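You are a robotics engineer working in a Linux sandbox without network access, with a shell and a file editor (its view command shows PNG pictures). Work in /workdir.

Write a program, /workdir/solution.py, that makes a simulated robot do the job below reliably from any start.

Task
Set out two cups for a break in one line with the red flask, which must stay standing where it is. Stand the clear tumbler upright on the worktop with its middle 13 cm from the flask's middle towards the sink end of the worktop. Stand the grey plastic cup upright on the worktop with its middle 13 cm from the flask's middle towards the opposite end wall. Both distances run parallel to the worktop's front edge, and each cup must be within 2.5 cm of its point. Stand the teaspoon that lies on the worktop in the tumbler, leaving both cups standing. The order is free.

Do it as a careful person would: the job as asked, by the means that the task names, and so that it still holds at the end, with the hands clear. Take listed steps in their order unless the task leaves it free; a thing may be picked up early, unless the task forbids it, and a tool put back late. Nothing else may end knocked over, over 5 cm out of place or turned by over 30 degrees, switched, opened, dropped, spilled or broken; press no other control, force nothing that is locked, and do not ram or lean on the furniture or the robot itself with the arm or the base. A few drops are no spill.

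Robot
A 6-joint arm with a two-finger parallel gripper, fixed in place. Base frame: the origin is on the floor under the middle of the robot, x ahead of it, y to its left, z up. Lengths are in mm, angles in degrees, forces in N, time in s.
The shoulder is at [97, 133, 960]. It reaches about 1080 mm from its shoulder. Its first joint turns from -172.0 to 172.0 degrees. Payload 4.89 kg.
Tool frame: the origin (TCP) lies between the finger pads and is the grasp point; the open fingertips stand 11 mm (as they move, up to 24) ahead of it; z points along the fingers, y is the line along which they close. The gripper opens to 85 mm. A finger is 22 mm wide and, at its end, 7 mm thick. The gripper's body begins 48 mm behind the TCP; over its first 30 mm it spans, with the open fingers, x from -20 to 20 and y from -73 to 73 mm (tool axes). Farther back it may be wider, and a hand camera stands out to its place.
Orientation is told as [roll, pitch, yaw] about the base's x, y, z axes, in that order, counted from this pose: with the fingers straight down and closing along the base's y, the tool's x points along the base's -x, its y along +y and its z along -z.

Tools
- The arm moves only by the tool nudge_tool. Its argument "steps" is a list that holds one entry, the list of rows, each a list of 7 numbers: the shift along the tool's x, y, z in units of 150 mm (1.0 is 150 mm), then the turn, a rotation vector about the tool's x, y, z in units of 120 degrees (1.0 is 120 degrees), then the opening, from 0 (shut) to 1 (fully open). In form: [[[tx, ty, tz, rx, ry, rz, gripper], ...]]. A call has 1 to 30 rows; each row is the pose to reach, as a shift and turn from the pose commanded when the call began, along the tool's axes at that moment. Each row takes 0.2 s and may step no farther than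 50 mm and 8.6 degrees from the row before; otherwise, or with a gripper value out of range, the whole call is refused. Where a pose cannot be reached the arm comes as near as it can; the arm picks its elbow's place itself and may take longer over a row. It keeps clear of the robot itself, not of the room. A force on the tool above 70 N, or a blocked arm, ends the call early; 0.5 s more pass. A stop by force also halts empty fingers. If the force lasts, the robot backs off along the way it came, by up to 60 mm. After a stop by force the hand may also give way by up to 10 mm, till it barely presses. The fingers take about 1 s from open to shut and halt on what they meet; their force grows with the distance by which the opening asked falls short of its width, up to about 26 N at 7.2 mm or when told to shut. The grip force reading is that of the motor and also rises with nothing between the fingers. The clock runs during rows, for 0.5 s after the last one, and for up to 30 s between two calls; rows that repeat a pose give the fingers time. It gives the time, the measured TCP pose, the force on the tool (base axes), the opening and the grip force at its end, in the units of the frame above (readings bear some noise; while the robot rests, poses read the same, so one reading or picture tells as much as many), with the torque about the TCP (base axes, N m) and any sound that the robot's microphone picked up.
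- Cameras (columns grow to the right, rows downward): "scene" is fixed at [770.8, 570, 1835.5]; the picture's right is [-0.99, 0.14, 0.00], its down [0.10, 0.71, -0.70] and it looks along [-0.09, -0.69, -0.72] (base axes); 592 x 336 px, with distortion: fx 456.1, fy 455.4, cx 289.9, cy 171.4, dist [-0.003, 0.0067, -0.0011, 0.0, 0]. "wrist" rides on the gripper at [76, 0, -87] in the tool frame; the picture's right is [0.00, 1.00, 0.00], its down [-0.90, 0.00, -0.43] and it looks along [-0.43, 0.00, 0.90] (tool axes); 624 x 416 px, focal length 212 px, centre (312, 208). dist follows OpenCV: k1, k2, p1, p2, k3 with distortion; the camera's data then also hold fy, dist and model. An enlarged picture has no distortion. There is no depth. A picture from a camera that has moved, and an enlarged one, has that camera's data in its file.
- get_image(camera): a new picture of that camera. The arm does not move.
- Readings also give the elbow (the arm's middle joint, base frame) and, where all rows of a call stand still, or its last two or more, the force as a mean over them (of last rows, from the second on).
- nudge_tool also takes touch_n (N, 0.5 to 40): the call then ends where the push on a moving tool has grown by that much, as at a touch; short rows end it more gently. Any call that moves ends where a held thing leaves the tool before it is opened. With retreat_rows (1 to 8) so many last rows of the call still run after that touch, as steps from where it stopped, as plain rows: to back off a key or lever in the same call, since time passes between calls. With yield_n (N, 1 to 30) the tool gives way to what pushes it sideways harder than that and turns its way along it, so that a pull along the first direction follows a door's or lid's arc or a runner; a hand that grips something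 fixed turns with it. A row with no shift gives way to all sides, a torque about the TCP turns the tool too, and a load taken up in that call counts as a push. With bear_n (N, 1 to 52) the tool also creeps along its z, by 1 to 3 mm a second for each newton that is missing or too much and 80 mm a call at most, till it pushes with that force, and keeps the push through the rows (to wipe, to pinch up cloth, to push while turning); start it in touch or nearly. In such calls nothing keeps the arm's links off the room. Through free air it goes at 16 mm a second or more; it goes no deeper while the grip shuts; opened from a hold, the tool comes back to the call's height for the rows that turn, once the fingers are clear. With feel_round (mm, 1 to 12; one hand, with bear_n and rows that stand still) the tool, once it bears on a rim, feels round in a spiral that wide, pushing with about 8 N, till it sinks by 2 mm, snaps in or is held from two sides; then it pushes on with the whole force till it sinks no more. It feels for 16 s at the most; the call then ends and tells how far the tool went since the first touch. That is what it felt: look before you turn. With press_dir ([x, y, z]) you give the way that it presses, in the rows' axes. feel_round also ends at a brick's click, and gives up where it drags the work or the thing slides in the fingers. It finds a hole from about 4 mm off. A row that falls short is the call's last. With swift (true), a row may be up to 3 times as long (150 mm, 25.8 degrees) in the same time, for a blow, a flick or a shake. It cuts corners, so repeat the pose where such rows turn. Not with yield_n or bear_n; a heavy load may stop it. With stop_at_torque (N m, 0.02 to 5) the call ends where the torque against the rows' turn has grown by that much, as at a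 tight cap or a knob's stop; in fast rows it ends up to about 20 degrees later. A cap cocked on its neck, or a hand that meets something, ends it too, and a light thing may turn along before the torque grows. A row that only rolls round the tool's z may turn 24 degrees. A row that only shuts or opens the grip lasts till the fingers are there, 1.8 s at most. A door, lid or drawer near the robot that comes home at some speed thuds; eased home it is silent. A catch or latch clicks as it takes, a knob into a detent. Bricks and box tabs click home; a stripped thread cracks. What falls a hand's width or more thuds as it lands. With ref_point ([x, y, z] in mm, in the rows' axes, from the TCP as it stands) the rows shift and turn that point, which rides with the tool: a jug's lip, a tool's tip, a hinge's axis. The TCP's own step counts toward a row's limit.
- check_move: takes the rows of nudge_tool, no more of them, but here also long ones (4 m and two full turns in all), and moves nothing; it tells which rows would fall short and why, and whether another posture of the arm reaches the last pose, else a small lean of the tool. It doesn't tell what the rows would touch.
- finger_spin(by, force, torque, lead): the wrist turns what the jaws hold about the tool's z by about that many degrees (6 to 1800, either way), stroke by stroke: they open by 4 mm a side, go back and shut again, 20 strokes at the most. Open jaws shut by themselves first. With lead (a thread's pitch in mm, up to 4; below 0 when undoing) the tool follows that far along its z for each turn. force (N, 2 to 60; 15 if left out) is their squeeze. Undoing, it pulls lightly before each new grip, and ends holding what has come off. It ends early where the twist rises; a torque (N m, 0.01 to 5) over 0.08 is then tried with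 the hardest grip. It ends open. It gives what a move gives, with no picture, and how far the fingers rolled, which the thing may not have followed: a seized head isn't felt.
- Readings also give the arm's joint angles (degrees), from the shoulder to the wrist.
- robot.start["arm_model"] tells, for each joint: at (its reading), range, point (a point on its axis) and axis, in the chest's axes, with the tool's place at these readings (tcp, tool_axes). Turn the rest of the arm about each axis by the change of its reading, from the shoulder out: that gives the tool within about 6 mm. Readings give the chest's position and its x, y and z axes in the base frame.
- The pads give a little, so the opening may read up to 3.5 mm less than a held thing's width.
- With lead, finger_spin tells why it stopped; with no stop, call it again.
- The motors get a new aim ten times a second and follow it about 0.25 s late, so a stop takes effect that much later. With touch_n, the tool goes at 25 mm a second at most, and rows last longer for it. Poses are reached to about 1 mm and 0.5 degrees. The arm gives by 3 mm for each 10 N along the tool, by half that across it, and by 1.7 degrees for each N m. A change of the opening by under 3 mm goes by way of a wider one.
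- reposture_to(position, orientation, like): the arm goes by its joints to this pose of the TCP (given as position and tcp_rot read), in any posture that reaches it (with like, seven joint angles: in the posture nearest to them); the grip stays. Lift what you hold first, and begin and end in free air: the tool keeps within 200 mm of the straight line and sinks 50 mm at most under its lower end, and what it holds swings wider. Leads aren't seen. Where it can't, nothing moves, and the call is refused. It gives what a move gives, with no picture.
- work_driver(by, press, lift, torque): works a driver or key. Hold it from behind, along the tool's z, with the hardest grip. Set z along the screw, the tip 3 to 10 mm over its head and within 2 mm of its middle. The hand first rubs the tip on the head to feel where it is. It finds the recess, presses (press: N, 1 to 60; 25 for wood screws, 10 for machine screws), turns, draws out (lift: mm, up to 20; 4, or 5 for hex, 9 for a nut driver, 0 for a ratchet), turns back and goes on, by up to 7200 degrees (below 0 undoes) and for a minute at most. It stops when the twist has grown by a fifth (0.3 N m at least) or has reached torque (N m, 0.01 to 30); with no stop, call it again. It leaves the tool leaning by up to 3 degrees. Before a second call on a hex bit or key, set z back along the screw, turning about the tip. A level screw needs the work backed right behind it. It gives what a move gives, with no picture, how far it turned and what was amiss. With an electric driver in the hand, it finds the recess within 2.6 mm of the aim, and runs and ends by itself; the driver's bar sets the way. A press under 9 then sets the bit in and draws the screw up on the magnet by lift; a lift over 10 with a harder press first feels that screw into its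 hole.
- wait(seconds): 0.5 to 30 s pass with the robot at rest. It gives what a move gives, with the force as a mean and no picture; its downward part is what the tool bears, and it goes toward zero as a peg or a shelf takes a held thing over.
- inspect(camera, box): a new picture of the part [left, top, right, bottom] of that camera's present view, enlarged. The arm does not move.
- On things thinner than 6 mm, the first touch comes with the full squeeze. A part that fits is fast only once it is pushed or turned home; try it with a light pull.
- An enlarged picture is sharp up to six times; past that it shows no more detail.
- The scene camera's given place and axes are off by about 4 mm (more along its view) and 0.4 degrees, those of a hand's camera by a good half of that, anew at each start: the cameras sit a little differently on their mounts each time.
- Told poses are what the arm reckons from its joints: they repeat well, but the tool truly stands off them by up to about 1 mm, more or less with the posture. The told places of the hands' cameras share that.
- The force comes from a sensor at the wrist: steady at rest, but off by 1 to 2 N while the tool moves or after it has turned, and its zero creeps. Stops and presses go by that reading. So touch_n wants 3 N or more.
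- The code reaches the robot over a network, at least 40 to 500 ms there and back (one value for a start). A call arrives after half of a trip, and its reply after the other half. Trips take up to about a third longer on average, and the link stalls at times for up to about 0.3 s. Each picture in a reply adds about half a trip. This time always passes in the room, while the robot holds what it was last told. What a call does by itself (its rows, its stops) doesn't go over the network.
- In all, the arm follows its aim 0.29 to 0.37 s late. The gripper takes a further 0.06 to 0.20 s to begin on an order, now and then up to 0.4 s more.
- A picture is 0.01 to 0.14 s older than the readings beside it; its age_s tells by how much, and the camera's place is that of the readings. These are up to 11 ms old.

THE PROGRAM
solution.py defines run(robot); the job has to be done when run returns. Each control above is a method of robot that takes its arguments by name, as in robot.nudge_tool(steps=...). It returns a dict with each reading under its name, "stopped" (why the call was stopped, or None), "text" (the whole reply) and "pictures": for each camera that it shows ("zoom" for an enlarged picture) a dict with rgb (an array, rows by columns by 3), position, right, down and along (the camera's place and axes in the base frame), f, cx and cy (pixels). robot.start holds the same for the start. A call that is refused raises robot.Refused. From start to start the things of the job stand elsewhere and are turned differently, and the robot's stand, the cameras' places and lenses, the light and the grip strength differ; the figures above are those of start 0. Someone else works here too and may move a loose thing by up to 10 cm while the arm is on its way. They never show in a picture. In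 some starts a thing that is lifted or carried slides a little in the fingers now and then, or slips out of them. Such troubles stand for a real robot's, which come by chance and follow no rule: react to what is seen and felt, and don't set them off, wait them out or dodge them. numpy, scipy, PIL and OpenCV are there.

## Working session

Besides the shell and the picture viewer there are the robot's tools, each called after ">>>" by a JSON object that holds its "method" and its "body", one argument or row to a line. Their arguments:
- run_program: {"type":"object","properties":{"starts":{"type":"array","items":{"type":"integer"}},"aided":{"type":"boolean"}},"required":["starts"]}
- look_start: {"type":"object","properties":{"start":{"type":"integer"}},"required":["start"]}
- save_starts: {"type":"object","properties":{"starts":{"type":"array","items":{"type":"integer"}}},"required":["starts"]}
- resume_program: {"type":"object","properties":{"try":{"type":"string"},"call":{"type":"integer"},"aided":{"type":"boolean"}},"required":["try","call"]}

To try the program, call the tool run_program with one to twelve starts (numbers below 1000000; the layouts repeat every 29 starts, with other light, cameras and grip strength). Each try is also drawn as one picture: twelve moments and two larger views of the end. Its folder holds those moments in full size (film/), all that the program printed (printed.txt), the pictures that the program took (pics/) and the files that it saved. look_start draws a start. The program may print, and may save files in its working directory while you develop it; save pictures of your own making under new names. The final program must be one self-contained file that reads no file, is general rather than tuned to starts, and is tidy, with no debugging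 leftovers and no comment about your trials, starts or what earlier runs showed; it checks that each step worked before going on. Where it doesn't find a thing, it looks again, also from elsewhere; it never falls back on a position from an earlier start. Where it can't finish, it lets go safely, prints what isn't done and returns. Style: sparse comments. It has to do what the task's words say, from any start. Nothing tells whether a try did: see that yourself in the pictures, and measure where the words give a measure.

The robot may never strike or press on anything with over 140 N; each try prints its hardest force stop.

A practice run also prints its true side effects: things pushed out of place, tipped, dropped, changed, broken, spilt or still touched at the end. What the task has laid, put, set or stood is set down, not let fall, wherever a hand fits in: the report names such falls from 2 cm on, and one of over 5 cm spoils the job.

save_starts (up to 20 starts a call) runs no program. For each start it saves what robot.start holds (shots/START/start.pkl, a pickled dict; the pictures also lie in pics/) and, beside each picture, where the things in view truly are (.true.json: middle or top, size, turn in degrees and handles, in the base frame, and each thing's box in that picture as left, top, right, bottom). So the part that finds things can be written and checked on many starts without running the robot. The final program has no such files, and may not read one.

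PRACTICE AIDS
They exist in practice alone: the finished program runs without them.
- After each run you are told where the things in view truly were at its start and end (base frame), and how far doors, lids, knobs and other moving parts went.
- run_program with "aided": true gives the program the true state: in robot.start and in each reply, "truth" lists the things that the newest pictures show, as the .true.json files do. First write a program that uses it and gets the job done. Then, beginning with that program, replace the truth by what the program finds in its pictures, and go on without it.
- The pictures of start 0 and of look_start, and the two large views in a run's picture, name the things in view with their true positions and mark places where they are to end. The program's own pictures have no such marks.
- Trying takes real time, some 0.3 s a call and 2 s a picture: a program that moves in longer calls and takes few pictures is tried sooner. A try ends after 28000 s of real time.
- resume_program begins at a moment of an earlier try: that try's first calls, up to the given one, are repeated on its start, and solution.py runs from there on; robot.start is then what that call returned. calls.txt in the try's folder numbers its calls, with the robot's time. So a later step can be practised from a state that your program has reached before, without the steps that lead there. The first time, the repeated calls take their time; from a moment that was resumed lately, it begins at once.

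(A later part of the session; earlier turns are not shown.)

```bash
cd /workdir && cat dev/p3_job.py
```

```text
class World:
    """What the cameras have shown of the worktop and the things on it."""

    def __init__(self, robot, arm):
        self.robot, self.arm = robot, arm
        self.places, self.doubted, self.rack, self.spoon_leans = {}, {}, None, None
        self.frame, self.origin = unit([90, 0]), arm.pose[:2] + [400, 0]
        self.calibrate = partial(View(robot.start["pictures"]["wrist"]).mount_error, arm.pose)
        self.overviews, self.first_looks, self.pad_edges, self.mount_error = [], [], [], np.zeros(3)

    def look(self, camera="wrist", reply=None):
        view = View((reply or self.robot.get_image(camera=camera))["pictures"][camera])
        if camera == "wrist":
            if self.arm.width > OPEN - 1 and len(self.pad_edges) < 8:
                self.pad_edges.append(edge_field(view.gray, 0.7, 0.05, thin=True))
                self.mount_error = self.calibrate(np.mean(self.pad_edges, 0))[1]
            view.eye += axes_of(self.arm.pose) @ self.mount_error
        view.clear = view.past(self.arm.balls())
        view.clear_worktop = view.past(self.balls(without=["tumbler", "spoon"]))
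        return view

    def overview(self):
        view = self.look()
        self.first_looks = [*self.first_looks, (self.arm.pose, view)][:5]
        self.overviews = [*self.overviews, copy(view)][-10:]
        self.find_rack()
        return view

    def find_front(self, views):
        """Set the frame on the front edge: towards the sink (left, facing the worktop) and towards the wall."""
        flask = self.places["flask"]

        def match(lines):
            return sum(view.match_front(lines, flask) for view in views)

        lines = grid(bearing(flask - self.arm.base[:2]) + np.arange(-60, 60), np.arange(60, DEPTH, 7))
        score, (inward, distance) = climb(match, lines[match(lines).argmax()], [1, 7], 3)
        self.frame, self.origin = unit([inward + 90, inward]), flask - distance * unit(inward)
        return score > 0.9

    def depth(self, points):
        return (points[..., :2] - self.origin) @ self.frame[1]

    def find_rack(self):
        for view in self.overviews[-3:]:
            view.clear = view.past(self.balls() + [0, 0, 0, 14])
        corners = self.origin + grid(np.arange(-750, -SPACING - 40, 10), np.arange(20, 200, 15)) @ self.frame
        scores = sum(view.match_rack(corners, self.frame) for view in self.overviews)
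        if scores.max() > 0.25:
            self.rack = corners[scores.argmax()] + RACK[:2] * [-0.5, 0.5] @ self.frame

    def from_rack(self, points):
        if self.rack is None:
            return np.full(points.shape[:-1], 999.0)
        beside = np.abs((points[..., :2] - self.rack) @ self.frame.T) - RACK[:2] / 2
        return outside(outside(beside[..., 0], beside[..., 1]), points[..., 2] - TOP - RACK[2])

    def on_worktop(self, points):
        within = (np.abs(self.depth(points) - DEPTH / 2) < DEPTH / 2) & (dist(points, self.arm.base) < 1200)
        return within & (self.from_rack(points * [1, 1, 0]) > -25)

    def under_tumbler(self, spoon):
        spine = lying(spoon, spoon_spine(np.arange(-70, 71, 10)))
        return "tumbler" in self.places and dist(spine, self.places["tumbler"]).min() < 25

    def goal(self, name):
        return self.places["flask"] + (SPACING if name == "tumbler" else -SPACING) * self.frame[0]

    def posts(self, without=(), finished=False):
        """Upright cylinders [x, y, radius, top] round the things, as they stand now or with the cups set out."""
        posts = []
        for name, place in self.places.items():
            if name == "spoon" and name not in without:
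                points = lying(place, SPOON_BALLS[:, :3])
                posts += [[x, y, radius, TOP + 14] for (x, y, _), radius in zip(points, SPOON_BALLS[:, 3])]
            elif name not in without:
                x, y = self.goal(name) if finished and name in CUPS else place
                posts.append([x, y, SHAPES[name].rim, TOP + SHAPES[name].height])
        if self.spoon_leans is not None and "spoon" not in without:
            handle = standing([*self.places["tumbler"], self.spoon_leans], spoon_spine([-65, -40]))
            posts += [[x, y, 10, z + 6] for x, y, z in handle]
        return np.reshape(posts, (-1, 4))

    def left_behind(self, name):
        """The posts that stay where they are when the named thing is carried off."""
        return self.posts(without=[name] + ["spoon"] * (name == "tumbler" and self.spoon_leans is not None))

    def balls(self, without=()):
        stacks = [[x, y, z, radius] for x, y, radius, top in self.posts(without) for z in np.arange(TOP + 12, top, 25)]
        return np.reshape(stacks, (-1, 4))

    def spots(self):
        """Points on the stretch of worktop that the things and their goals span."""
        known = [place[:2] for place in self.places.values()] + [self.goal(name) for name in CUPS]
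        along = (known - self.origin) @ self.frame[0]
        offsets = grid(np.arange(along.min() + 30, along.max() - 30, 30), np.arange(65, 480, 30))
        return self.origin + offsets @ self.frame

    @staticmethod
    def consensus(place, per_view, views, benefit):
        """The mean of the two best scores near a place, and the mean place, in which close views count most."""
        def agreeing(seen):
            same = [(score, other) for score, other in seen if dist(other, place) < 20]
            return [(0.0, place)] + [fit for fit in same if (np.abs(wrap(fit[1] - place)) < 20).all()]

        fits = [best_of(agreeing(seen)) for seen in per_view]
        scores = np.array([score for score, _ in fits])
        ranges = np.linalg.norm([view.eye - [*place[:2], TOP] for view in views], axis=1)
        shift = np.average([wrap(other - place) for _, other in fits], 0, ((scores + 1e-3) / ranges) ** 5)
        return np.sort([*scores, benefit])[-2:].mean(), place + shift

    def fit_standing_spoon(self, views):
        """One pose has to suit all views that show the tumbler clear of other things, and it takes two of them."""
        centre = [*self.places["tumbler"], 0]
        glass = lying(centre, np.r_[ring(25, GLASS_FLOOR)[0], outline("tumbler")[0]])
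        weights = np.array([view.sample(view.clear_worktop, glass).mean() ** 4 for view in views])

        def match(places):
            return weights @ [view.match_standing_spoon(places) for view in views] / max(weights.sum(), 2)

        places = centre + grid([-6, 0, 6], [-6, 0, 6], np.arange(0, 360, 4))
        return climb(match, places[match(places).argmax()], [4, 4, 4], 3)

    def weigh(self, sightings, views, leniency=0.0):
        """Take each thing to be where the views agree best; gives the names of those not found."""
        missing = []
        for name, per_view in sightings.items():
            good = GOOD_MATCH[name]
            places = [place for _, place in sum(per_view, []) if name != "spoon" or not self.under_tumbler(place)]
            score, place = best_of(self.consensus(place, per_view, views, good - 0.15) for place in places)
            if score > good - leniency:
                self.places[name] = place
            else:
                missing.append(name)
        if "spoon" not in missing:
            self.spoon_leans = None
        elif "tumbler" not in missing:
            score, place = self.fit_standing_spoon(views)
            if score > 0.52 - 2 * leniency:
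                self.spoon_leans = place[2]
                self.places.pop("spoon", None)
                missing.remove("spoon")
        return missing

    def glance(self, target):
        """Measure the target from close by, and notice if anything in view has been moved."""
        view = self.look()
        for name, place in self.places.items():
            score, fitted = view.fit(name, place)
            if name == target == "spoon" and score < GOOD_MATCH[name]:
                score, fitted = best_of([(score, fitted), view.trace_spoon(place)])
            if score < GOOD_MATCH[name] + 0.15:
                other, elsewhere = best_of(view.search(name, place, 140, self.on_worktop))
                if other > max(score, GOOD_MATCH[name]) + (0 if name == target else 0.15):
                    self.places[name] = elsewhere
                    continue
            if name == target and score > GOOD_MATCH[name] - 0.05:
                self.places[name] = fitted
            elif name == target:
                self.doubt(name)

    def doubt(self, name):
        """Break off over a thing that does not show from close by, unless overviews have since confirmed it."""
        if name not in self.doubted or dist(self.doubted[name], self.places[name]) > 12:
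            self.doubted[name] = self.places[name]
            raise Setback(f"the {name} is not where it was seen")


class Job:
    """Looks, takes the next step that the worktop's state calls for, and looks again."""

    def __init__(self, robot):
        self.robot = robot
        self.arm = Arm(robot)
        self.world = World(robot, self.arm)
        self.plan = Planner(self.arm, self.world)
        self.hold, self.misses = None, 0

    def go(self, pose):
        self.arm.move(*self.plan.route(pose, self.world.posts()))

    def get_bearings(self):
        """Find the flask and the worktop's front edge, looking round from above if need be."""
        arm, world = self.arm, self.world
        views = [world.look(camera, self.robot.start) for camera in ("scene", "wrist")]
        ahead = bearing(arm.pose[:2] - arm.base[:2])
        for turn in (0, -35, -70, 0, 35, 70, None):
            score, flask = best_of(view.find_flask(arm.base, 1200) for view in views)
            if score > 0.4:
                world.places["flask"] = flask
                if world.find_front(views) or turn is None:
                    return views
                ahead = bearing(flask - arm.base[:2])
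            if turn is not None:
                spot = arm.base[:2] + 560 * unit(ahead + turn)
                lookout = np.array([*spot, OVERVIEW, ahead + turn, 15, 0])
                if not world.places:
                    arm.move(shifted(arm.pose, up=OVERVIEW - arm.pose[2]), speed=5, touch_n=5)
                self.go(lookout)
                views += [world.look("scene"), world.look()]
        raise Setback("the flask is nowhere to be seen")

    def survey(self, least=1):
        """Look from above, and from more and more places until everything is found."""
        world, views = self.world, []
        sightings = {name: [] for name in GOOD_MATCH}
        known = np.array([place[:2] for place in world.places.values()] + [world.origin] * (len(world.places) == 1))
        spots = [(known.min(0) + known.max(0)) / 2 + 25 * world.frame[1], *(world.origin + SEARCH_SPOTS @ world.frame)]
        lookouts = [(self.plan.viewpoint(spot), None) for spot in spots]
        # On the drainer, a dropped spoon shows only by how the picture has changed.
        lookouts[2:2] = world.first_looks
        last_seen = dict(world.places)
        while lookouts:
            pose, earlier = lookouts.pop(0)
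            self.go(pose)
            self.arm.grip(OPEN)
            views.append(world.overview())
            area = world.origin + 250 * world.frame[1], 680, world.on_worktop
            for name, per_view in sightings.items():
                per_view.append(views[-1].search(name, *area))
            if earlier:
                sightings["spoon"][-1] += views[-1].search_changes(earlier, *area)
            missing = world.weigh(sightings, views)
            if not missing and len(views) >= least:
                break
            for name in [name for name in missing if name in last_seen][:1]:
                lookouts.insert(0, (self.plan.viewpoint(last_seen.pop(name)), None))
        else:
            for name in world.weigh(sightings, views, leniency=0.07):
                world.places.pop(name, None)
                if name in ("spoon", "tumbler"):
                    world.spoon_leans = None
        world.find_rack()
        return views

    def approach(self, name, choose, over):
        """Close in on a thing until it shows where it was expected; gives the grasp pose and the plan's rest."""
        for rise in (60, 0, 0, 0, 0):
            before = self.world.places[name]
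            cost, grasp, *rest = choose()
            if np.isinf(cost):
                raise Setback(f"there is no room to take the {name}")
            self.go(self.plan.hover(over(grasp), rise))
            self.world.glance(name)
            change = self.world.places[name] - before
            turn = wrap(change[2:]).sum()
            if not rise and np.linalg.norm(change[:2]) < 5 and abs(turn) < 4:
                reach = grasp[:2] - before[:2]
                grasp[:2] = before[:2] + change[:2] + np.linalg.norm(reach) * unit(bearing(reach) + turn)
                grasp[3] += turn
                return grasp, *rest
        raise Setback(f"the {name} does not stay in one place")

    def carry(self, pose):
        name, _, load = self.hold
        self.arm.move(*self.plan.route(pose, self.world.left_behind(name), load, level=name in CUPS), speed=25)

    def release(self):
        name, self.hold = self.hold.name, None
        self.arm.grip(OPEN if name in CUPS else SPOON_GAP)
        self.arm.move((self.plan.over_cup if name in CUPS else self.plan.over_spoon)(self.arm.pose), speed=12)

    def set_down(self, pose):
        self.carry(shifted(pose, up=CARRY) if self.hold.name in CUPS else self.plan.over_spoon(pose))
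        # A thing that has slid in the fingers meets the worktop early or late, so the touch decides.
        self.arm.follow([shifted(pose, up=12)], speed=4, touch_n=4)
        if not self.arm.follow([shifted(pose, up=-32)], speed=1.6, touch_n=4):
            raise Setback(f"the {self.hold.name} did not meet the worktop")
        self.release()

    def move_cup(self, name, goal):
        arm, world, plan = self.arm, self.world, self.plan
        aim, = self.approach(name, partial(plan.cup_move, name, goal), plan.over_cup)
        for aside in (0, 2.5, -2.5):
            grasp = np.r_[from_tool(aim, [0, aside, 0]), aim[3:]]
            arm.move(plan.over_cup(grasp), speed=12)
            if not arm.follow([grasp], speed=4, touch_n=5):
                break
        else:
            raise Setback(f"the fingers do not pass the {name}")
        arm.seize(2 * SHAPES[name].rim - 14)
        if abs(arm.width - 2 * SHAPES[name].rim) > 5:
            arm.grip(OPEN)
            arm.move(plan.over_cup(grasp), speed=12)
            raise Setback(f"the fingers did not close on the {name}")
        radii = SHAPES[name].rim + np.array([4, 0, -3])
        self.hold = Hold(name, grasp, np.c_[grid([0], [0], [0, -35, -65]) @ axes_of(grasp), radii])
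        arm.move(shifted(grasp, up=CARRY), speed=12)
        self.set_down(plan.cup_stances(name, goal, [grasp[4]], world.left_behind(name))[0][0])
        world.places[name] = goal

    def take_spoon(self, choose):
        """Pick the spoon up in the style that choose gives; passes on the style and the rest of that choice."""
        arm, world, plan = self.arm, self.world, self.plan

        def with_pose():
            cost, style, *rest = choose()
            return cost, plan.spoon_grasps(world.places["spoon"], style[None])[0], style, *rest

        arm.grip(SPOON_GAP)
        grasp, style, *rest = self.approach("spoon", with_pose, plan.over_spoon)
        place = world.places["spoon"]
        arm.move(plan.over_spoon(grasp), shifted(grasp, up=8), speed=5, touch_n=6)
        if not arm.follow([shifted(grasp, up=-8 - DRAINER_DEPTH)], speed=1.2, touch_n=4):
            raise Setback("the fingertips did not find the worktop")
        narrow, wide = (plan.spoon_grasps(place, style[None], gap)[0, 2] for gap in (16, SPOON_GAP))
        grasp[2] = arm.pose[2] + 0.3 + narrow - wide
        arm.move(grasp)
        arm.seize(0)
        if not arm.holds() or arm.width > 14:
            arm.grip(SPOON_GAP)
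            self.misses += 1
            if self.misses % 2 == 0:
                arm.move(plan.over_spoon(grasp), speed=12)
                self.drag_spoon()
            raise Setback("the fingers did not close on the spoon's handle")
        self.misses = 0
        load = (lying(place, SPOON_BALLS[:, :3]) - grasp[:3]) @ axes_of(grasp)
        self.hold = Hold("spoon", grasp, np.c_[load * [1, 0, 1], SPOON_BALLS[:, 3]])
        arm.move(plan.over_spoon(grasp), speed=12)
        return style, *rest

    def shift_spoon(self):
        style, place = self.take_spoon(self.plan.spoon_shift)
        self.set_down(self.plan.spoon_grasps(place, style[None])[0])
        self.world.places["spoon"] = place

    def drag_spoon(self):
        """Draw the spoon away from whatever keeps the fingers from getting round its handle."""
        arm, plan = self.arm, self.plan
        cost, start, end = plan.spoon_drag()
        if np.isinf(cost):
            raise Setback("there is no room to draw the spoon aside")
        arm.grip(0)
        self.go(plan.over_spoon(start))
        if not arm.follow([shifted(start, up=12), shifted(start, up=-DRAINER_DEPTH)], speed=2, touch_n=4):
            raise Setback("the fingertips did not find the spoon's bowl")
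        arm.follow([arm.pose + end - start], speed=2, bear_n=5)
        arm.move(plan.over_spoon(arm.pose), speed=12)

    def see_grip(self, grip):
        """How the spoon sits in the fingers now, and the view that shows it."""
        view = self.world.look()
        score, seen = view.fit_held_spoon(self.arm.pose, grip)
        grip = seen if score > 0.33 else grip
        self.hold.load[:, :3] = pinched(grip, SPOON_BALLS[:, :3])
        return grip, view

    def stand_spoon(self):
        arm, world, plan = self.arm, self.world, self.plan
        style, = self.take_spoon(lambda: plan.spoon_pick(world.places["spoon"], world.posts(without=["spoon"])))
        grip, _ = self.see_grip(plan.grip_of(style))
        for _ in range(4):
            cost, pose = plan.spoon_stance(grip)
            if np.isinf(cost):
                raise Setback("the spoon cannot be stood from this grip")
            self.carry(shifted(pose, up=105))
            bowl = self.hold.load[-1].copy()
            grip, view = self.see_grip(grip)
            if view.lacks("tumbler", world.places["tumbler"]):
                world.doubt("tumbler")
            if np.linalg.norm(self.hold.load[-1] - bowl) > 13:
                continue
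            if not arm.follow([shifted(pose, up=14)], speed=5, touch_n=3.5):
                arm.follow([shifted(pose, up=-8)], speed=1.2, touch_n=3)
            if arm.pose[2] < pose[2] + 30:
                break
            arm.move(shifted(pose, up=105), speed=12)
            grip, _ = self.see_grip(grip)
        else:
            raise Setback("the spoon does not go into the tumbler")
        self.hold = None
        arm.grip(SPOON_GAP)
        del world.places["spoon"]
        world.spoon_leans = pose[3] + 180
        arm.move(plan.clear_of_spoon(arm.pose), speed=12)

    def recover(self):
        """Put back whatever is still held, and lift the hand clear."""
        arm = self.arm
        if self.hold and arm.holds():
            try:
                self.set_down(self.hold.origin)
            except (Setback, self.robot.Refused):
                if self.hold and arm.holds():
                    arm.follow([shifted(arm.pose, up=TOP - arm.pose[2])], speed=2.5, touch_n=4)
                    self.release()
        if self.hold and self.hold.name in CUPS:
            self.world.places[self.hold.name] = arm.pose[:2]
            arm.grip(OPEN)
        self.hold = None
        ways = np.array([shifted(arm.pose, up=45 - back, back=back) for back in (0, 15, 30, 45)])
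        arm.follow([ways[self.plan.room(ways, arm.gap, self.world.posts()).argmax()]], speed=5, touch_n=8)

    def astray(self, limit):
        places = self.world.places
        return [name for name in CUPS if name in places and dist(places[name], self.world.goal(name)) > limit]

    def next_step(self):
        world, plan = self.world, self.plan
        astray, spoon = self.astray(TOLERANCE / 2), world.places.get("spoon")
        blocked = [world.goal(name) for name in astray]
        if spoon is not None:
            picking = plan.spoon_pick(spoon, world.posts(without=["spoon"], finished=True))[0]
            spine = lying(spoon, SPOON_BALLS[:, :3])
            if any(dist(spine, world.goal(name)).min() < SHAPES[name].rim + 22 for name in astray):
                picking = np.inf
            if picking > 40 and plan.spoon_shift()[0] + 25 < picking:
                return self.shift_spoon
            if np.isfinite(picking) and "tumbler" in world.places and not astray:
                return self.stand_spoon
            if np.isinf(picking) and np.isfinite(plan.spoon_shift(without=CUPS)[0]):
                blocked.append(spoon)
            elif np.isinf(picking) and np.isfinite(plan.spoon_drag()[0]):
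                return self.drag_spoon
        costs = {name: plan.cup_move(name, world.goal(name))[0] for name in astray}
        if np.isfinite(min(costs.values(), default=np.inf)):
            name = min(costs, key=costs.get)
            return partial(self.move_cup, name, world.goal(name))
        return self.clearing_step(blocked) if blocked else None

    def clearing_step(self, blocked):
        """A step that puts a cup aside, the nearer to one of the blocked places the better."""
        places = self.world.places
        cups = [(min(dist(places[name], place) for place in blocked), name) for name in CUPS if name in places]
        for distance, name in sorted(cups):
            spot = self.plan.parking(name) if distance < 200 else None
            if spot is not None:
                return partial(self.move_cup, name, spot)
        return None

    def undone(self):
        if "flask" not in self.world.places:
            return ["the flask was not found, so nothing could be set out beside it"]
        left = [f"the {name} was not found standing" for name in CUPS if name not in self.world.places]
        left += [f"the {name} is not at its point" for name in self.astray(TOLERANCE)]
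        return left + ["the teaspoon was not seen standing in the tumbler"] * (self.world.spoon_leans is None)

    def work(self):
        setbacks = 0
        for steps_left in range(MOST_STEPS, -3, -1):
            try:
                if setbacks:
                    self.recover()
                if "flask" in self.world.places:
                    self.survey(least=min(setbacks, 4))
                else:
                    self.world.find_front(self.get_bearings() + self.survey(least=2))
                step = self.next_step() if steps_left > 0 and "flask" in self.world.places else None
                if step is None:
                    return
                step()
                setbacks = 0
            except (Setback, self.robot.Refused) as trouble:
                print(f"Setback: {trouble}")
                setbacks += 1


def run(robot):
    job = Job(robot)
    job.work()
    undone = job.undone()
    print("Not done: " + "; ".join(undone) if undone else "Both cups are set out, with the teaspoon in the tumbler.")
```

```bash
cd /workdir && cat dev/logger.py dev/letgo.py; cat dev/p1_view.py
```

```text
import pickle,io,contextlib,traceback,sys,time
np.set_printoptions(precision=1,suppress=True,linewidth=250)
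_N={'tumbler':'tumbler','plastic cup':'cup','vacuum flask':'flask','teaspoon':'spoon'}
class _L: log=[]; raw={}; job=None; notes=[]
def _who():
    f=sys._getframe(2); o=[]
    while f:
        if isinstance(f.f_locals.get('self'),Job): o.append(f.f_code.co_name)
        f=f.f_back
    return '<'.join(o[:-1])
def _take(r,tag):
    for t in r.get('truth',[]):
        if t['name'] in _N: _L.raw[_N[t['name']]]=t
    j=_L.job
    _L.log.append(dict(tag=tag,pictures=r['pictures'],truth=r.get('truth',[]),raw=dict(_L.raw),pose=j and j.arm.pose,width=j.arm.width if j else 85,places=j and dict(j.world.places),mount=j and j.world.mount_error,frame=j and (j.world.frame,j.world.origin)))
    print('LOOK',len(_L.log)-1,tag,{_N[t['name']]:[int(x) for x in t['centre']+[t['yaw'],t['tilt']]] for t in r.get('truth',[]) if t['name'] in _N})
class _Spy:
    def __init__(s,r): s.r=r; s.start=r.start; s.Refused=r.Refused; s.n=0; _take(r.start,'start')
    def __getattr__(s,k):
        def f(**a):
            r=getattr(s.r,k)(**a); s.n+=1
            if k=='nudge_tool':
                print('   ',s.n,_who(),r['clock'],len(a['steps'][0]),a.get('touch_n') or '',r['position'],r['tcp_rot'],'F',r['ft_force'],'w',r['width'],r['gripper_force'],(r['stopped'] or '')[:60],r.get('heard') or '',r['moment'] if r['stopped'] else '')
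                if r.get('heard'): _L.notes.append('HEARD:'+str(r['heard']))
                if r['stopped'] and a.get('touch_n') and _who()=='move_cup': _L.notes.append('RIM')
            else: _take(r,_who())
            return r
        return f
def _wrap(cls,name,after):
    g=getattr(cls,name)
    def f(self,*a,**k):
        r=g(self,*a,**k); after(self,a,r); return r
    setattr(cls,name,f)
def _err(w): return {n:(p.round().astype(int).tolist(),round(float(dist(p,_L.raw[n]['centre'])),1) if n in _L.raw else '') for n,p in w.places.items()}
def _step(s,a,r):
    n=r and (r.func.__name__[:4]+':'+r.args[0]+('' if dist(r.args[1],s.world.goal(r.args[0]))<1 else '(park)') if isinstance(r,partial) else r.__name__)
    print('STEP',n,_err(s.world),'rack',s.world.rack is not None and s.world.frame@(s.world.rack-s.world.origin)+[210,-160],bearing(s.world.frame[0]),s.world.depth(s.world.places['flask']) if 'flask' in s.world.places else ''); _L.notes.append(str(n))
_wrap(Job,'__init__',lambda s,a,r:setattr(_L,'job',s))
_wrap(Job,'next_step',_step)
_wrap(Job,'survey',lambda s,a,r:_L.notes.append(f'[{len(r)}]'))
_wrap(World,'weigh',lambda s,a,r:print('WEIGH',r,{n:[round(float(x[0]),2) for x in sorted(v[-1],key=lambda f:-f[0])[:3]] for n,v in a[0].items()}))
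_wrap(World,'glance',lambda s,a,r:print('GLANCE',a[0],_err(s)))
_wrap(View,'fit_held_spoon',lambda s,a,r:print('HELD',a[1],round(float(r[0]),2),r[1]))
_wrap(World,'fit_standing_spoon',lambda s,a,r:print('STANDING',round(float(r[0]),2),r[1]))
_wrap(Job,'approach',lambda s,a,r:print('APPROACHED',r))
_run=run
def run(robot):
    _L.log=[]; _L.raw={}; _L.job=None; _L.notes=[]
    f=io.StringIO(); t=time.process_time()
    with contextlib.redirect_stdout(f):
        try: _run(_Spy(robot))
        except Exception: print('CRASH',traceback.format_exc().replace('\n',' | ')[-400:])
    open('trace.txt','w').write(f.getvalue()); pickle.dump(_L.log,open('log.pkl','wb'))
    print(' '.join(_L.notes),f'cpu {time.process_time()-t:.0f}')
    for l in f.getvalue().split('\n'):
        if l.startswith(('Stopping','Not done','CRASH')): print(l[:420])
    import collections
    for l,n in collections.Counter(l[9:90] for l in f.getvalue().split('\n') if l.startswith('Setback')).items(): print(n,'x',l)
_c=Job.carry
def _carry(j,pose):
    if j.hold.name!='spoon' or sys._getframe(1).f_code.co_name!='stand_spoon' or getattr(j,'n',0)>=3: return _c(j,pose)
    j.n=getattr(j,'n',0)+1; w,pl=j.world,j.plan
    rng=np.random.default_rng(int(abs(_L.raw['spoon']['centre'][0]))+j.n)
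    top=[t['top'] for e in _L.log for t in e['truth'] if t['name']=='right worktop'][0]
    edge=(np.array(top[:2])-w.origin)@w.frame[0]+828; posts=w.posts(without=['spoon']); style=np.array([SPOON_STYLE],float)
    for _ in range(3000):
        place=np.r_[w.origin+[edge+rng.uniform(10,35),rng.uniform(170,450)]@w.frame,rng.choice([135,315])+rng.uniform(-12,12)]
        if (dist(lying(place,SPOON_BALLS[:,:3])[:,None],posts)-posts[:,2]).min()>30 and pl.spoon_costs(place,style,posts)[0]<20: break
    _c(j,shifted(pl.spoon_grasps(place,style)[0],up=rng.choice([8,8,50]))); j.arm.grip(SPOON_GAP); j.arm.grip(0)
    raise Setback('let go')
Job.carry=_carry
def _after(j,a,r):
    t=_L.raw['spoon']; p=j.world.places.get('spoon')
    if getattr(j,'n',0): _L.notes.append(f"<z{t['centre'][2]:.0f} e{dist(p,t['centre']) if p is not None else -1:.0f}>")
_wrap(Job,'survey',_after)
_wrap(Job,'drag_spoon',lambda s,a,r:_L.notes.append('DRAG'))
MOST_STEPS=15
def climb(score, start, spans, rounds=5):
    """Maximise score by ever finer grids around start; gives the best value and where it is."""
    best, spans = np.asarray(start, float), np.asarray(spans, float)
    for count in [7] + [5] * (rounds - 1):
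        trials = best + grid(*[np.linspace(-s, s, count) for s in spans])
        values = score(trials)
        best, spans = trials[values.argmax()], spans * 0.4
    return values.max(), best


def best_of(fits):
    return max(fits, key=lambda fit: fit[0], default=(0.0, None))


def ring(radius, height, count=48):
    """Points on a level circle and their tangents."""
    angle = np.arange(count) * 360 / count
    return np.c_[radius * unit(angle), 0 * angle + height], np.c_[unit(angle + 90), 0 * angle]


@lru_cache
def spoon_outline(grow=0.0):
    """Points and tangents of the spoon's outline in its own frame: 24 on the bowl, then 24 on the handle."""
    turn = unit(np.linspace(-160, 160, 24))
    s = np.tile(np.linspace(-66, 16, 12), 2)
    half = np.maximum(np.interp(s, [-60, -35, 0, 16], [4.8, 4.4, 2.8, 2]) + grow, 0) * np.repeat([-1, 1], 12)
    points = spoon_spine(np.r_[47 + (23 + grow) * turn[:, 0], s])
    points[:, 1] = np.r_[(14 + grow) * turn[:, 1], half]
    tangents = np.r_[unit(bearing(turn[:, ::-1] * [-23, 14])), unit(np.repeat([0, 180], 12))]
    return points, np.c_[tangents, np.zeros(48)]


def outline(name):
    return spoon_outline() if name == "spoon" else ring(SHAPES[name].rim - 1.2, SHAPES[name].height - 0.5)


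def edge_field(gray, blur, floor, thin=False):
    """Edge direction as a double-angle vector, of length near 1 wherever the slope is well above floor."""
    gx, gy = (ndimage.gaussian_filter(gray, blur, order=order) for order in ((0, 1), (1, 0)))
    tensor = cv2.GaussianBlur(np.dstack([gx * gx - gy * gy, 2 * gx * gy, gx * gx + gy * gy]), (0, 0), blur)
    strength = ndimage.maximum_filter(tensor[..., 2], 7 if thin else 1)
    return tensor[..., :2] / (strength[..., None] + floor ** 2)


class View:
    """One picture, and how well a thing at a given place would explain it."""

    def __init__(self, picture):
        self.eye = np.array(picture["position"], float)
        self.axes = np.array([picture["right"], picture["down"], picture["along"]])
        self.focal = np.array([picture["f"], picture.get("fy", picture["f"])])
        self.centre = np.array([picture["cx"], picture["cy"]]) - 0.5
        rgb = np.asarray(picture["rgb"], np.float32)
        if picture.get("dist") is not None:
            matrix = np.r_[np.c_[np.diag(self.focal), self.centre], [[0, 0, 1]]]
            maps = cv2.initUndistortRectifyMap(matrix, np.array(picture["dist"], float), None, matrix,
                                               rgb.shape[1::-1], cv2.CV_32FC1)
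            rgb = cv2.remap(rgb, *maps, cv2.INTER_CUBIC, borderMode=cv2.BORDER_REPLICATE).clip(0, 255)
        self.colour = np.log(rgb + 12)
        self.gray = self.colour[..., 1:].mean(2)
        redness = self.colour[..., 0] - self.colour[..., 1:].max(2)
        self.red = cv2.GaussianBlur(((redness - 0.15) / 0.3).clip(0, 1), (0, 0), 0.7)
        self.edges = edge_field(self.gray, 0.8, 0.02)
        self.clear = self.clear_worktop = np.ones(self.gray.shape, np.float32)

    def rays(self, step=1):
        """Base-frame directions through the middles of the picture's squares of step pixels."""
        pixels = grid(*[np.arange((step - 1) / 2, size, step) for size in self.gray.shape])[:, ::-1]
        rays = np.c_[(pixels - self.centre) / self.focal, np.ones(len(pixels))] @ self.axes
        return rays / np.linalg.norm(rays, axis=1, keepdims=True)

    def past(self, balls):
        """The clear parts of the picture that the balls do not cover."""
        (rows, cols), rays = self.gray.shape, self.rays(4)
        to = balls[:, :3] - self.eye
        graze = np.sum(to ** 2, 1) - balls[:, 3] ** 2
        covered = ((rays @ to.T > np.sqrt(np.abs(graze))) & (graze > 0)).any(1)
        return self.clear * cv2.resize(np.float32(~covered).reshape(-1, (cols + 2) // 4), (cols, rows))

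    def project(self, points):
        """Columns and rows of base-frame points."""
        local = np.float32(self.axes @ points.reshape(-1, 3).T - (self.axes @ self.eye)[:, None])
        pixels = local[:2] / np.maximum(local[2], 1) * np.float32(self.focal)[:, None]
        return (pixels + np.float32(self.centre)[:, None]).reshape((2,) + points.shape[:-1])

    def sample(self, image, points):
        cols, rows = (p.clip(-9, 999).reshape(-1, points.shape[-2]) for p in self.project(points))
        return cv2.remap(image, cols, rows, cv2.INTER_LINEAR).reshape(points.shape[:-1] + image.shape[2:])

    def shows(self, points):
        return self.sample(self.clear, points).mean(-1)

    def agreement(self, points, ahead, edges=None):
        """Per point, how well the picture's edge there runs towards the point ahead of it."""
        dx, dy = np.subtract(self.project(ahead), self.project(points))
        edge = self.sample(self.edges if edges is None else edges, points)
        return (edge[..., 0] * (dy * dy - dx * dx) - edge[..., 1] * 2 * dx * dy) / (dx * dx + dy * dy + 1e-9)

    def plan(self, centre, half, height, cell=2.0):
        """Edges as seen from straight above, were they all at the given height; also each cell's place."""
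        steps = np.arange(-half, half + cell, cell)
        x, y = np.meshgrid(centre[0] + steps, centre[1] + steps)
        cells = np.dstack([x, y, 0 * x + TOP + height])
        seen = cv2.erode(np.float32(self.sample(self.clear, cells) > 0.99), np.ones((9, 9)))
        return edge_field(self.sample(self.gray, cells), 0.9, 0.015) * seen[..., None], cells

    def proposals(self, name, centre, half, allowed):
        """The places whose surroundings look most like the thing's outline."""
        points, tangents = outline(name)
        edges, cells = self.plan(centre, half + 50, points[:, 2].mean())
        free = allowed(cells) & (dist(cells, centre) < half)
        if name == "spoon":
            row, col = np.indices(free.shape)
            on_handle = free & (np.linalg.norm(edges, axis=2) > 0.55) & ((row + 2 * col) % 5 == 0)
            xy, direction = cells[on_handle][:, :2], bearing(edges[on_handle]) / 2 + 90
            places = np.concatenate([np.c_[xy - station * unit(direction + turn), direction + turn]
                                     for station in (0, -40) for turn in (-6, 0, 6, 174, 180, 186)])
            batches = [places[i:i + 2000] for i in range(0, len(places), 2000)]
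            scores = np.concatenate([[]] + [self.rate_spoon(lying, batch) for batch in batches])
        else:
            col, row = np.round(points[:, :2] / 2 + 22).astype(int).T
            kernel = np.zeros((45, 45, 2), np.float32)
            kernel[row, col] = unit(2 * bearing(tangents) + 180) / len(points)
            scores = sum(cv2.filter2D(edges[..., k], -1, kernel[..., k]) for k in (0, 1))[free]
            places = cells[free][:, :2]
        places, found = places[np.argsort(-scores)[:np.sum(scores > 0.2)]], []
        while len(places) and len(found) < 10:
            found.append(places[0])
            places = places[(dist(places, places[0]) > 20) | (np.abs(wrap(places[:, 2:] - places[0, 2:])) > 40).any(1)]
        return found

    def fit_rim(self, name, near, span=8.0):
        points, tangents = outline(name)
        radius, height = SHAPES[name].rim, SHAPES[name].height

        def match(shifts):
            at = points + np.c_[shifts, np.full(len(shifts), TOP)][:, None, :3]
            return self.agreement(at, at + tangents).mean(1)

        def match_band(shifts):
            """The glass rim is a dark band, whose two edges would each satisfy match."""
            shades = [self.sample(self.gray, ring(radius + step, height - 3)[0] + shifts[:, None])
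                      for step in (-3.8, -1.3, -0.3, 2.2)]
            band = np.tanh((shades[0] - shades[1]) / 0.7) + np.tanh((shades[3] - shades[2]) / 0.7)
            return band.mean(1) + 0.3 * match(shifts)

        score, place = climb(match, near[:2], [span, span])
        fine = match_band if name == "tumbler" else match
        shift = climb(lambda s: fine(s) - 0.003 * (s[:, 2] - TOP) ** 2, [*place, TOP], [3.5, 3.5, 2.5])[1]
        score = max(score, match(shift[None])[0])
        inner, outer = (self.sample(self.colour, ring(radius + step, height)[0] + shift) for step in (-10, 8))
        darker = np.median((outer - inner).mean(1))
        tint = np.ptp(np.median(inner, 0) - np.median(self.colour[::8, ::8], (0, 1)))
        looks_right = np.interp(darker, [0.08, 0.2], [0.4, 1] if name == "cup" else [1, 0.4])
        looks_right *= np.interp(tint, [0.25, 0.45], [1, 0.4 if name == "cup" else 1])
        return score * looks_right, shift[:2]

    def lacks(self, name, place):
        """Whether a cup's rim is plainly not at a place where it would be in view."""
        return self.fit_rim(name, place)[0] < self.shows(lying([*place, 0], outline(name)[0])) - 0.72

    def match_spoon(self, put):
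        """Scores for spoon poses, where put takes spoon-frame points to the base frame for each pose."""
        points, tangents = spoon_outline()
        agreed = self.agreement(put(points), put(points + tangents))
        bowl = agreed[:, :24].reshape(-1, 4, 6).mean(2)
        shape = np.sqrt((bowl.mean(1) / 2 + bowl.min(1) / 2).clip(0.01) * agreed[:, 24:].mean(1).clip(0.01))
        inner, outer = (self.sample(self.gray, put(spoon_outline(grow)[0])) for grow in (-2.5, 3.5))
        contrast = np.tanh(np.abs(outer - inner) / 0.3)
        stands_out = np.sqrt(contrast[:, :24].mean(1) * contrast[:, 24:].reshape(-1, 2, 12).min(1).mean(1))
        return shape * (0.4 + 0.6 * stands_out)

    def stands_alone(self, put):
        """How far the spoon's area, and nothing around it, differs from the background; the bowl is mostly darker."""
        def shade(points, bare):
            return bare - self.sample(self.gray, put(points))

        def differs(shades, least=0.1):
            return np.interp(np.abs(shades), [least, least + 0.2], [0, 1])

        around = np.r_[spoon_outline(10)[0], spoon_spine([-80, -86, -92])]
        shown = self.sample(self.clear_worktop, put(around))
        by_bowl, by_handle = np.median(self.sample(self.gray, put(around[:48])).reshape(-1, 2, 24), 2).T[..., None]
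        bowl = shade(np.concatenate([spoon_outline(grow)[0][:24] for grow in (-3, -7)]), by_bowl)
        handle = [shade(spoon_spine(np.arange(-66, 10, 4)) + [0, y, 0], by_handle) for y in (-1, 1)]
        clutter = shown * differs(shade(around, np.repeat(np.c_[by_bowl, by_handle], [24, 27], 1)), 0.13)
        tail, *flanks = (self.sample(self.gray, put(around[48:] + [0, y, 0])) for y in (0, -13, 13))
        runs_on = clutter[:, 48:] * (0.15 + 0.45 * differs(flanks - tail).min(0))
        body = np.minimum(differs(bowl).mean(1) * np.sqrt(shown[:, :24].mean(1)), differs(handle).max(0).mean(1))
        darker = np.interp(np.percentile(bowl, 75, 1), [0.1, 0.35], [0.35, 1])
        on_light = np.interp(np.percentile(self.gray[::8, ::8], 75) - by_handle[:, 0], [0.35, 0.6], [1, 0.75])
        return (body - clutter[:, :48].mean(1)).clip(0) * (1 - runs_on.mean(1)) * darker * on_light

    def rate_spoon(self, rest, places, edge_weight=0.4):
        put = partial(rest, places)
        from_above = np.interp(dist(places, self.eye) / (self.eye[2] - TOP), [1.2, 1.8], [1, 0.7])
        return self.match_spoon(put) ** edge_weight * self.stands_alone(put) ** 0.8 * from_above

    def fit_spoon(self, near):
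        fits = []
        for rest in (lying, overturned):
            place = climb(partial(self.rate_spoon, rest, edge_weight=2), near, [8, 8, 7], 4)[1]
            fits.append((self.rate_spoon(rest, place[None])[0], place))
        return best_of(fits)

    def trace_spoon(self, near):
        """Fit by the outline alone, which from close by also shows on a dark or shiny ground."""
        def match(places):
            return self.match_spoon(partial(lying, places)) + 0.15

        places = near + grid(np.arange(-15, 16, 3), np.arange(-15, 16, 3), np.arange(-12, 13, 2))
        return climb(match, places[match(places).argmax()], [2, 2, 2], 3)

    def match_standing_spoon(self, places):
        """A straight handle that leans on the rim, and a dark bowl on the tumbler's floor."""
        handle = standing(places, spoon_spine(np.arange(-66, 15, 6)))
        stem, ray = handle[:, 0] - handle[:, -1], handle[:, 7] - self.eye
        end_on = np.abs(np.sum(stem * ray, 1)) / np.linalg.norm(stem, axis=1) / np.linalg.norm(ray, axis=1)
        straight = np.median(self.agreement(handle[:, 1:], handle[:, :-1]), 1)
        bare = np.median(self.sample(self.gray, lying(places[0], ring(60, 0)[0])))
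        bowl = self.sample(self.gray, standing(places, np.r_[spoon_outline(-4)[0][:24], spoon_outline(-9)[0][:24]]))
        marked = np.interp(np.abs(bowl - bare), [0.1, 0.3], [0, 1]).mean(1)
        return np.sqrt(marked) * straight * np.interp(end_on, [0.6, 0.9], [1, 0])

    def fit_held_spoon(self, pose, expected):
        """The spoon may slide or sit askew; its angle hardly shows from here, so that stays near the expected."""
        def put(changes, points):
            held = pinched(expected + changes[:, :3], points)
            held[..., 1] += held[..., 0] * np.radians(changes[:, 3:])
            return from_tool(pose, held)

        def match(changes):
            return self.match_spoon(partial(put, changes)) - np.abs(changes) @ [0.001, 0.02, 0.005, 0.005]

        changes = grid(np.arange(-40, 31, 2), [0], [-3, 0, 3], np.arange(-9, 9.1, 1.5))
        score, change = climb(match, changes[match(changes).argmax()], [2, 3, 2, 1], 2)
        return score, expected + change[:3]

    def match_flask(self, places, margin):
        """Red just inside the outline of the flask's band, and none just outside it."""
        radius, low, high = SHAPES["flask"].rim, TOP + 11, TOP + 198
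        facing = bearing(self.eye[:2] - places)[:, None]
        limb = np.degrees(np.arccos(np.minimum(radius / dist(places, self.eye), 1)))[:, None]
        around = np.r_[np.repeat([-1, 1], 10), np.tile(np.linspace(-0.7, 0.7, 10), 2)]
        heights = np.r_[np.tile(np.linspace(low + 15, high - 15, 10), 2), np.repeat([low, high], 10)]
        red = []
        for step in (-margin, margin):
            xy = places[:, None] + (radius + np.repeat([step, 0], 20))[:, None] * unit(facing + limb * around)
            z = heights + np.repeat([0, 0, -step, step], 10) * 1.5
            red.append(self.sample(self.red, np.dstack([xy, 0 * facing + z])))
        return (red[0] * (1 - red[1])).mean(1)

    def fit_flask(self, near):
        place = climb(lambda p: self.match_flask(p, 6) + self.match_flask(p, 2), near, [16, 16])[1]
        return self.match_flask(place[None], 6)[0], place

    def find_flask(self, centre, half):
        steps = np.arange(-half, half, 12)
        places = centre[:2] + grid(steps, steps)
        scores = np.concatenate([self.match_flask(part, 12) for part in np.array_split(places, 8)])
        return self.fit_flask(places[scores.argmax()])

    def fit(self, name, near):
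        if name == "flask":
            return self.fit_flask(near)
        return self.fit_spoon(near) if name == "spoon" else self.fit_rim(name, near)

    def search(self, name, centre, half, allowed):
        """Scores and places of whatever might be the thing."""
        if name == "flask":
            return [self.find_flask(centre, half)]
        return [self.fit(name, place) for place in self.proposals(name, centre, half, allowed)]

    def search_changes(self, earlier, *area):
        """Search for the spoon in what differs from an earlier view from here; little does, so a match counts more."""
        rays = self.rays().reshape(*self.gray.shape, 3)
        before = earlier.sample(earlier.gray, self.eye + rays * (TOP - self.eye[2]) / np.minimum(rays[..., 2:], -0.1))
        change = self.gray - before
        jitter = 0.6 * np.minimum(*[ndimage.morphological_gradient(gray, 3) for gray in (before, self.gray)]) + 0.02
        view = copy(self)
        view.gray = -2.3 * ndimage.grey_closing((np.abs(change - np.median(change)) - jitter).clip(0, 0.3), 3)
        return [(1.25 * score, place) for score, place in view.search("spoon", *area)]

    def match_front(self, lines, origin):
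        """Step from dark to light across lines [inward bearing, distance before origin] on the worktop."""
        inward, along = unit(lines[:, :1]), unit(lines[:, :1] + 90)
        xy = origin - lines[:, 1:, None] * inward + np.linspace(-650, 650, 40)[:, None] * along
        outer, inner = (np.dstack([xy + step * inward, 0 * xy[..., 0] + TOP]) for step in (-7, 7))
        step = np.tanh((self.sample(self.colour, inner) - self.sample(self.colour, outer))[..., 2] / 0.2)
        return (step * (self.sample(self.clear, inner) * self.sample(self.clear, outer) > 0.99)).mean(1)

    def match_rack(self, corners, frame):
        """Wires within the area of a rack with this near front corner, and bare worktop before and beside it."""
        offsets = grid(np.arange(-186, 80, 12), np.arange(-54, RACK[1] - 40, 12))
        within = (offsets[:, 0] < 0) & (offsets[:, 1] > 0)
        points = np.c_[corners, np.full(len(corners), TOP + 10)][:, None] + np.c_[offsets @ frame, 0 * within]
        busy = cv2.blur(np.linalg.norm(edge_field(self.gray, 0.8, 0.035), axis=2), (3, 3))
        return 6 * (self.sample((np.minimum(busy, 0.32) - 0.16) * self.clear, points) * np.where(within, 1, -1)).mean(1)

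    def mount_error(self, pose, edges):
        """How far the hand camera sits off its told place (tool axes), from where the open pads' edges show."""
        corners = np.array([(11, 49.5, -24), (11, 49.5, 7.8), (11, 42.7, 7.8), (-11, 42.9, 10), (-11, 42.9, -20)])
        sides = [np.linspace(a, b, 12)[2:-2] * [1, s, 1] for s in (-1, 1) for a, b in zip(corners, corners[1:])]
        points, ahead = (np.concatenate([side[part] for side in sides]) for part in (slice(-1), slice(1, None)))

        def match(errors):
            return self.agreement(*[from_tool(pose, p - errors[:, None]) for p in (points, ahead)], edges).mean(1)

        errors = grid(*[np.arange(-7, 7.1)] * 3)
        return climb(match, errors[match(errors).argmax()], [1, 1, 1], 4)
```

>>> {"method": "run_program", "body": {
  "starts": [152,144,146,142,165,170],
  "aided": true
}}

```text
start 152: the program ran to its end; ended at 983 s after 325 calls; force stops 1, the hardest at 70 N; side effects: none; picture: runs/039_start152/film.png
truly, at the start (base frame, mm): tumbler middle [757.0, -127.0, 896.0], turned 127.0 degrees; right worktop top [402.0, -783.0, 850.0], turned -135.0 degrees; plastic cup middle [530.0, -230.0, 900.0], turned 120.0 degrees; teaspoon middle [647.0, -286.0, 857.0], turned 175.0 degrees; vacuum flask middle [828.0, -303.0, 976.0], turned -135.0 degrees
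truly, at the end (base frame, mm): tumbler middle [922.0, -216.0, 896.0], turned 90.0 degrees; right worktop top [402.0, -783.0, 850.0], turned -135.0 degrees; plastic cup middle [736.0, -397.0, 900.0], turned 160.0 degrees; teaspoon middle [969.0, -133.0, 845.0], turned -59.0 degrees; glass top [922.0, -216.0, 862.0], turned 90.0 degrees; vacuum flask middle [828.0, -303.0, 976.0], turned -135.0 degrees; flask cup middle [828.0, -303.0, 1082.0], turned -135.0 degrees
[2] move:cup [1] move:tumbler [1] stand_spoon [7] <z844 e22> stand_spoon [14] <z844 e22> stand_spoon DRAG [7] <z844 e21> stand_spoon [7] <z844 e21> stand_spoon [7] <z844 e15> stand_spoon DRAG [14] <z844 e20> stand_spoon [7] <z844 e24> stand_spoon [14] <z845 e-1> None cpu 320
Not done: the teaspoon was not seen standing in the tumbler
2 x let go
4 x the fingers did not close on the spoon's handle
1 x the spoon does not stay in one place
1 x the spoon is not where it was seen

start 144: the program ran to its end; ended at 574 s after 193 calls; force stops 0; side effects: none; picture: runs/039_start144/film.png
truly, at the start (base frame, mm): tumbler middle [690.0, -174.0, 896.0], turned 71.0 degrees; right worktop top [437.0, -677.0, 850.0], turned -135.0 degrees; plastic cup middle [529.0, -492.0, 900.0], turned 119.0 degrees; teaspoon middle [642.0, -314.0, 857.0], turned -10.0 degrees; vacuum flask middle [956.0, -334.0, 976.0], turned -135.0 degrees; dish rack middle [257.0, -719.0, 913.0], turned -135.0 degrees
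truly, at the end (base frame, mm): tumbler middle [1052.0, -243.0, 896.0], turned 52.0 degrees; right worktop top [437.0, -677.0, 850.0], turned -135.0 degrees; plastic cup middle [868.0, -427.0, 900.0], turned 171.0 degrees; glass top [1052.0, -243.0, 862.0], turned 52.0 degrees; vacuum flask middle [956.0, -334.0, 976.0], turned -135.0 degrees; flask cup middle [956.0, -334.0, 1082.0], turned -135.0 degrees
[2] move:cup [2] move:tumbler [2] move:tumbler [3] stand_spoon [14] <z845 e13> stand_spoon [14] <z850 e10> stand_spoon [15] <z850 e-1> None cpu 174
Not done: the teaspoon was not seen standing in the tumbler
1 x the fingers did not close on the tumbler
2 x let go
1 x the spoon does not stay in one place

start 146: the program ran to its end; ended at 1225 s after 424 calls; force stops 1, the hardest at 86 N; side effects: none; picture: runs/039_start146/film.png
truly, at the start (base frame, mm): tumbler middle [688.0, -156.0, 896.0], turned 62.0 degrees; right worktop top [508.0, -748.0, 850.0], turned -135.0 degrees; plastic cup middle [493.0, -490.0, 900.0], turned 179.0 degrees; teaspoon middle [568.0, -329.0, 857.0], turned 96.0 degrees; glass top [688.0, -156.0, 862.0], turned 62.0 degrees; vacuum flask middle [951.0, -358.0, 976.0], turned -135.0 degrees; dish rack middle [339.0, -735.0, 913.0], turned -135.0 degrees
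truly, at the end (base frame, mm): tumbler middle [1050.0, -271.0, 896.0], turned 34.0 degrees; right worktop top [508.0, -748.0, 850.0], turned -135.0 degrees; plastic cup middle [864.0, -452.0, 900.0], turned -129.0 degrees; teaspoon middle [1038.0, -85.0, 844.0], turned -48.0 degrees; glass top [1050.0, -271.0, 862.0], turned 34.0 degrees; vacuum flask middle [951.0, -358.0, 976.0], turned -135.0 degrees; flask cup middle [951.0, -358.0, 1082.0], turned -135.0 degrees
[2] move:cup [1] move:tumbler [2] stand_spoon [7] <z844 e13> stand_spoon [14] <z844 e16> stand_spoon [7] <z844 e17> stand_spoon [14] <z844 e19> stand_spoon [14] <z844 e16> stand_spoon [6] <z844 e10> stand_spoon [6] <z844 e16> stand_spoon [6] <z844 e9> stand_spoon [6] <z844 e12> stand_spoon [6] <z844 e12> stand_spoon [6] <z844 e9> stand_spoon [5] <z844 e24> stand_spoon [5] <z844 e18> cpu 376
Not done: the teaspoon was not seen standing in the tumbler
2 x let go
5 x the spoon is not where it was seen
1 x the held thing slipped out of the fingers
1 x the fingers did not close on the spoon's handle
3 x the spoon does not stay in one place
1 x a move ended early: stopped in row 5: the force on the tool passed its limit at 8

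start 142: the program ran to its end; ended at 672 s after 265 calls; force stops 0; side effects: none; picture: runs/039_start142/film.png
truly, at the start (base frame, mm): tumbler middle [699.0, -175.0, 896.0], turned 127.0 degrees; right worktop top [437.0, -748.0, 850.0], turned -135.0 degrees; plastic cup middle [515.0, -431.0, 900.0], turned -68.0 degrees; teaspoon middle [638.0, -345.0, 857.0], turned 103.0 degrees; vacuum flask middle [866.0, -352.0, 976.0], turned -135.0 degrees; flask cup middle [866.0, -352.0, 1082.0], turned -135.0 degrees
truly, at the end (base frame, mm): tumbler middle [958.0, -265.0, 896.0], turned 136.0 degrees; plastic cup middle [767.0, -451.0, 900.0], turned 1.0 degrees; teaspoon middle [959.0, -279.0, 916.0], turned 88.0 degrees; vacuum flask middle [866.0, -352.0, 976.0], turned -135.0 degrees; flask cup middle [866.0, -352.0, 1082.0], turned -135.0 degrees
[2] move:cup [1] move:tumbler [1] stand_spoon [1] <z857 e2> stand_spoon [2] <z857 e1> stand_spoon [7] <z849 e9> stand_spoon [7] <z932 e81> move:tumbler(park) [15] <z932 e69> move:tumbler [14] <z920 e79> move:tumbler(park) RIM [4] <z916 e-1> move:tumbler [2] <z916 e-1> None cpu 208
2 x the held thing slipped out of the fingers
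1 x let go

start 165: the program ran to its end; ended at 1002 s after 354 calls; force stops 3, the hardest at 75 N; side effects: none; picture: runs/039_start165/film.png
truly, at the start (base frame, mm): tumbler middle [723.0, -46.0, 896.0], turned -77.0 degrees; right worktop top [437.0, -748.0, 850.0], turned -135.0 degrees; plastic cup middle [577.0, -375.0, 900.0], turned -151.0 degrees; teaspoon middle [656.0, -318.0, 857.0], turned 150.0 degrees; glass top [723.0, -46.0, 862.0], turned -77.0 degrees; vacuum flask middle [878.0, -345.0, 976.0], turned -135.0 degrees; dish rack middle [310.0, -737.0, 913.0], turned -135.0 degrees
truly, at the end (base frame, mm): tumbler middle [971.0, -257.0, 896.0], turned -136.0 degrees; right worktop top [437.0, -748.0, 850.0], turned -135.0 degrees; plastic cup middle [789.0, -441.0, 900.0], turned -103.0 degrees; teaspoon middle [981.0, -98.0, 844.0], turned -42.0 degrees; glass top [971.0, -257.0, 862.0], turned -136.0 degrees; vacuum flask middle [878.0, -345.0, 976.0], turned -135.0 degrees; flask cup middle [878.0, -345.0, 1082.0], turned -135.0 degrees
[2] move:cup [2] move:tumbler [2] stand_spoon [2] stand_spoon [2] <z858 e2> stand_spoon [3] <z858 e3> stand_spoon [4] <z842 e20> stand_spoon [4] <z842 e17> stand_spoon DRAG [4] <z845 e16> stand_spoon [5] <z845 e18> stand_spoon DRAG [4] <z843 e19> shift_spoon [4] <z843 e20> shift_spoon DRAG [4] <z842 e16> stand_spoon [4] <z842 e23> stand_spoon DRAG [4] <z844 e18> stand_spoon [4] <z844 e18> cpu 222
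Not done: the teaspoon was not seen standing in the tumbler
3 x the held thing slipped out of the fingers
1 x let go
9 x the fingers did not close on the spoon's handle

start 170: the program ran to its end; ended at 548 s after 199 calls; force stops 0; side effects: none; picture: runs/039_start170/film.png
truly, at the start (base frame, mm): tumbler middle [757.0, -243.0, 896.0], turned 34.0 degrees; right worktop top [437.0, -748.0, 850.0], turned -135.0 degrees; plastic cup middle [506.0, -397.0, 900.0], turned 118.0 degrees; teaspoon middle [464.0, -279.0, 857.0], turned 62.0 degrees; glass top [757.0, -243.0, 862.0], turned 34.0 degrees; vacuum flask middle [844.0, -325.0, 976.0], turned -135.0 degrees; flask cup middle [844.0, -325.0, 1082.0], turned -135.0 degrees
truly, at the end (base frame, mm): tumbler middle [939.0, -240.0, 896.0], turned 10.0 degrees; right worktop top [437.0, -748.0, 850.0], turned -135.0 degrees; plastic cup middle [757.0, -424.0, 900.0], turned 173.0 degrees; teaspoon middle [976.0, -79.0, 844.0], turned -49.0 degrees; vacuum flask middle [844.0, -325.0, 976.0], turned -135.0 degrees; flask cup middle [844.0, -325.0, 1082.0], turned -135.0 degrees
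[2] move:cup [2] move:tumbler [2] stand_spoon [14] <z844 e214> move:tumbler(park) [8] <z844 e184> move:tumbler [14] <z844 e28> stand_spoon [14] <z844 e-1> None cpu 202
Not done: the teaspoon was not seen standing in the tumbler
1 x let go
1 x the spoon does not stay in one place
```

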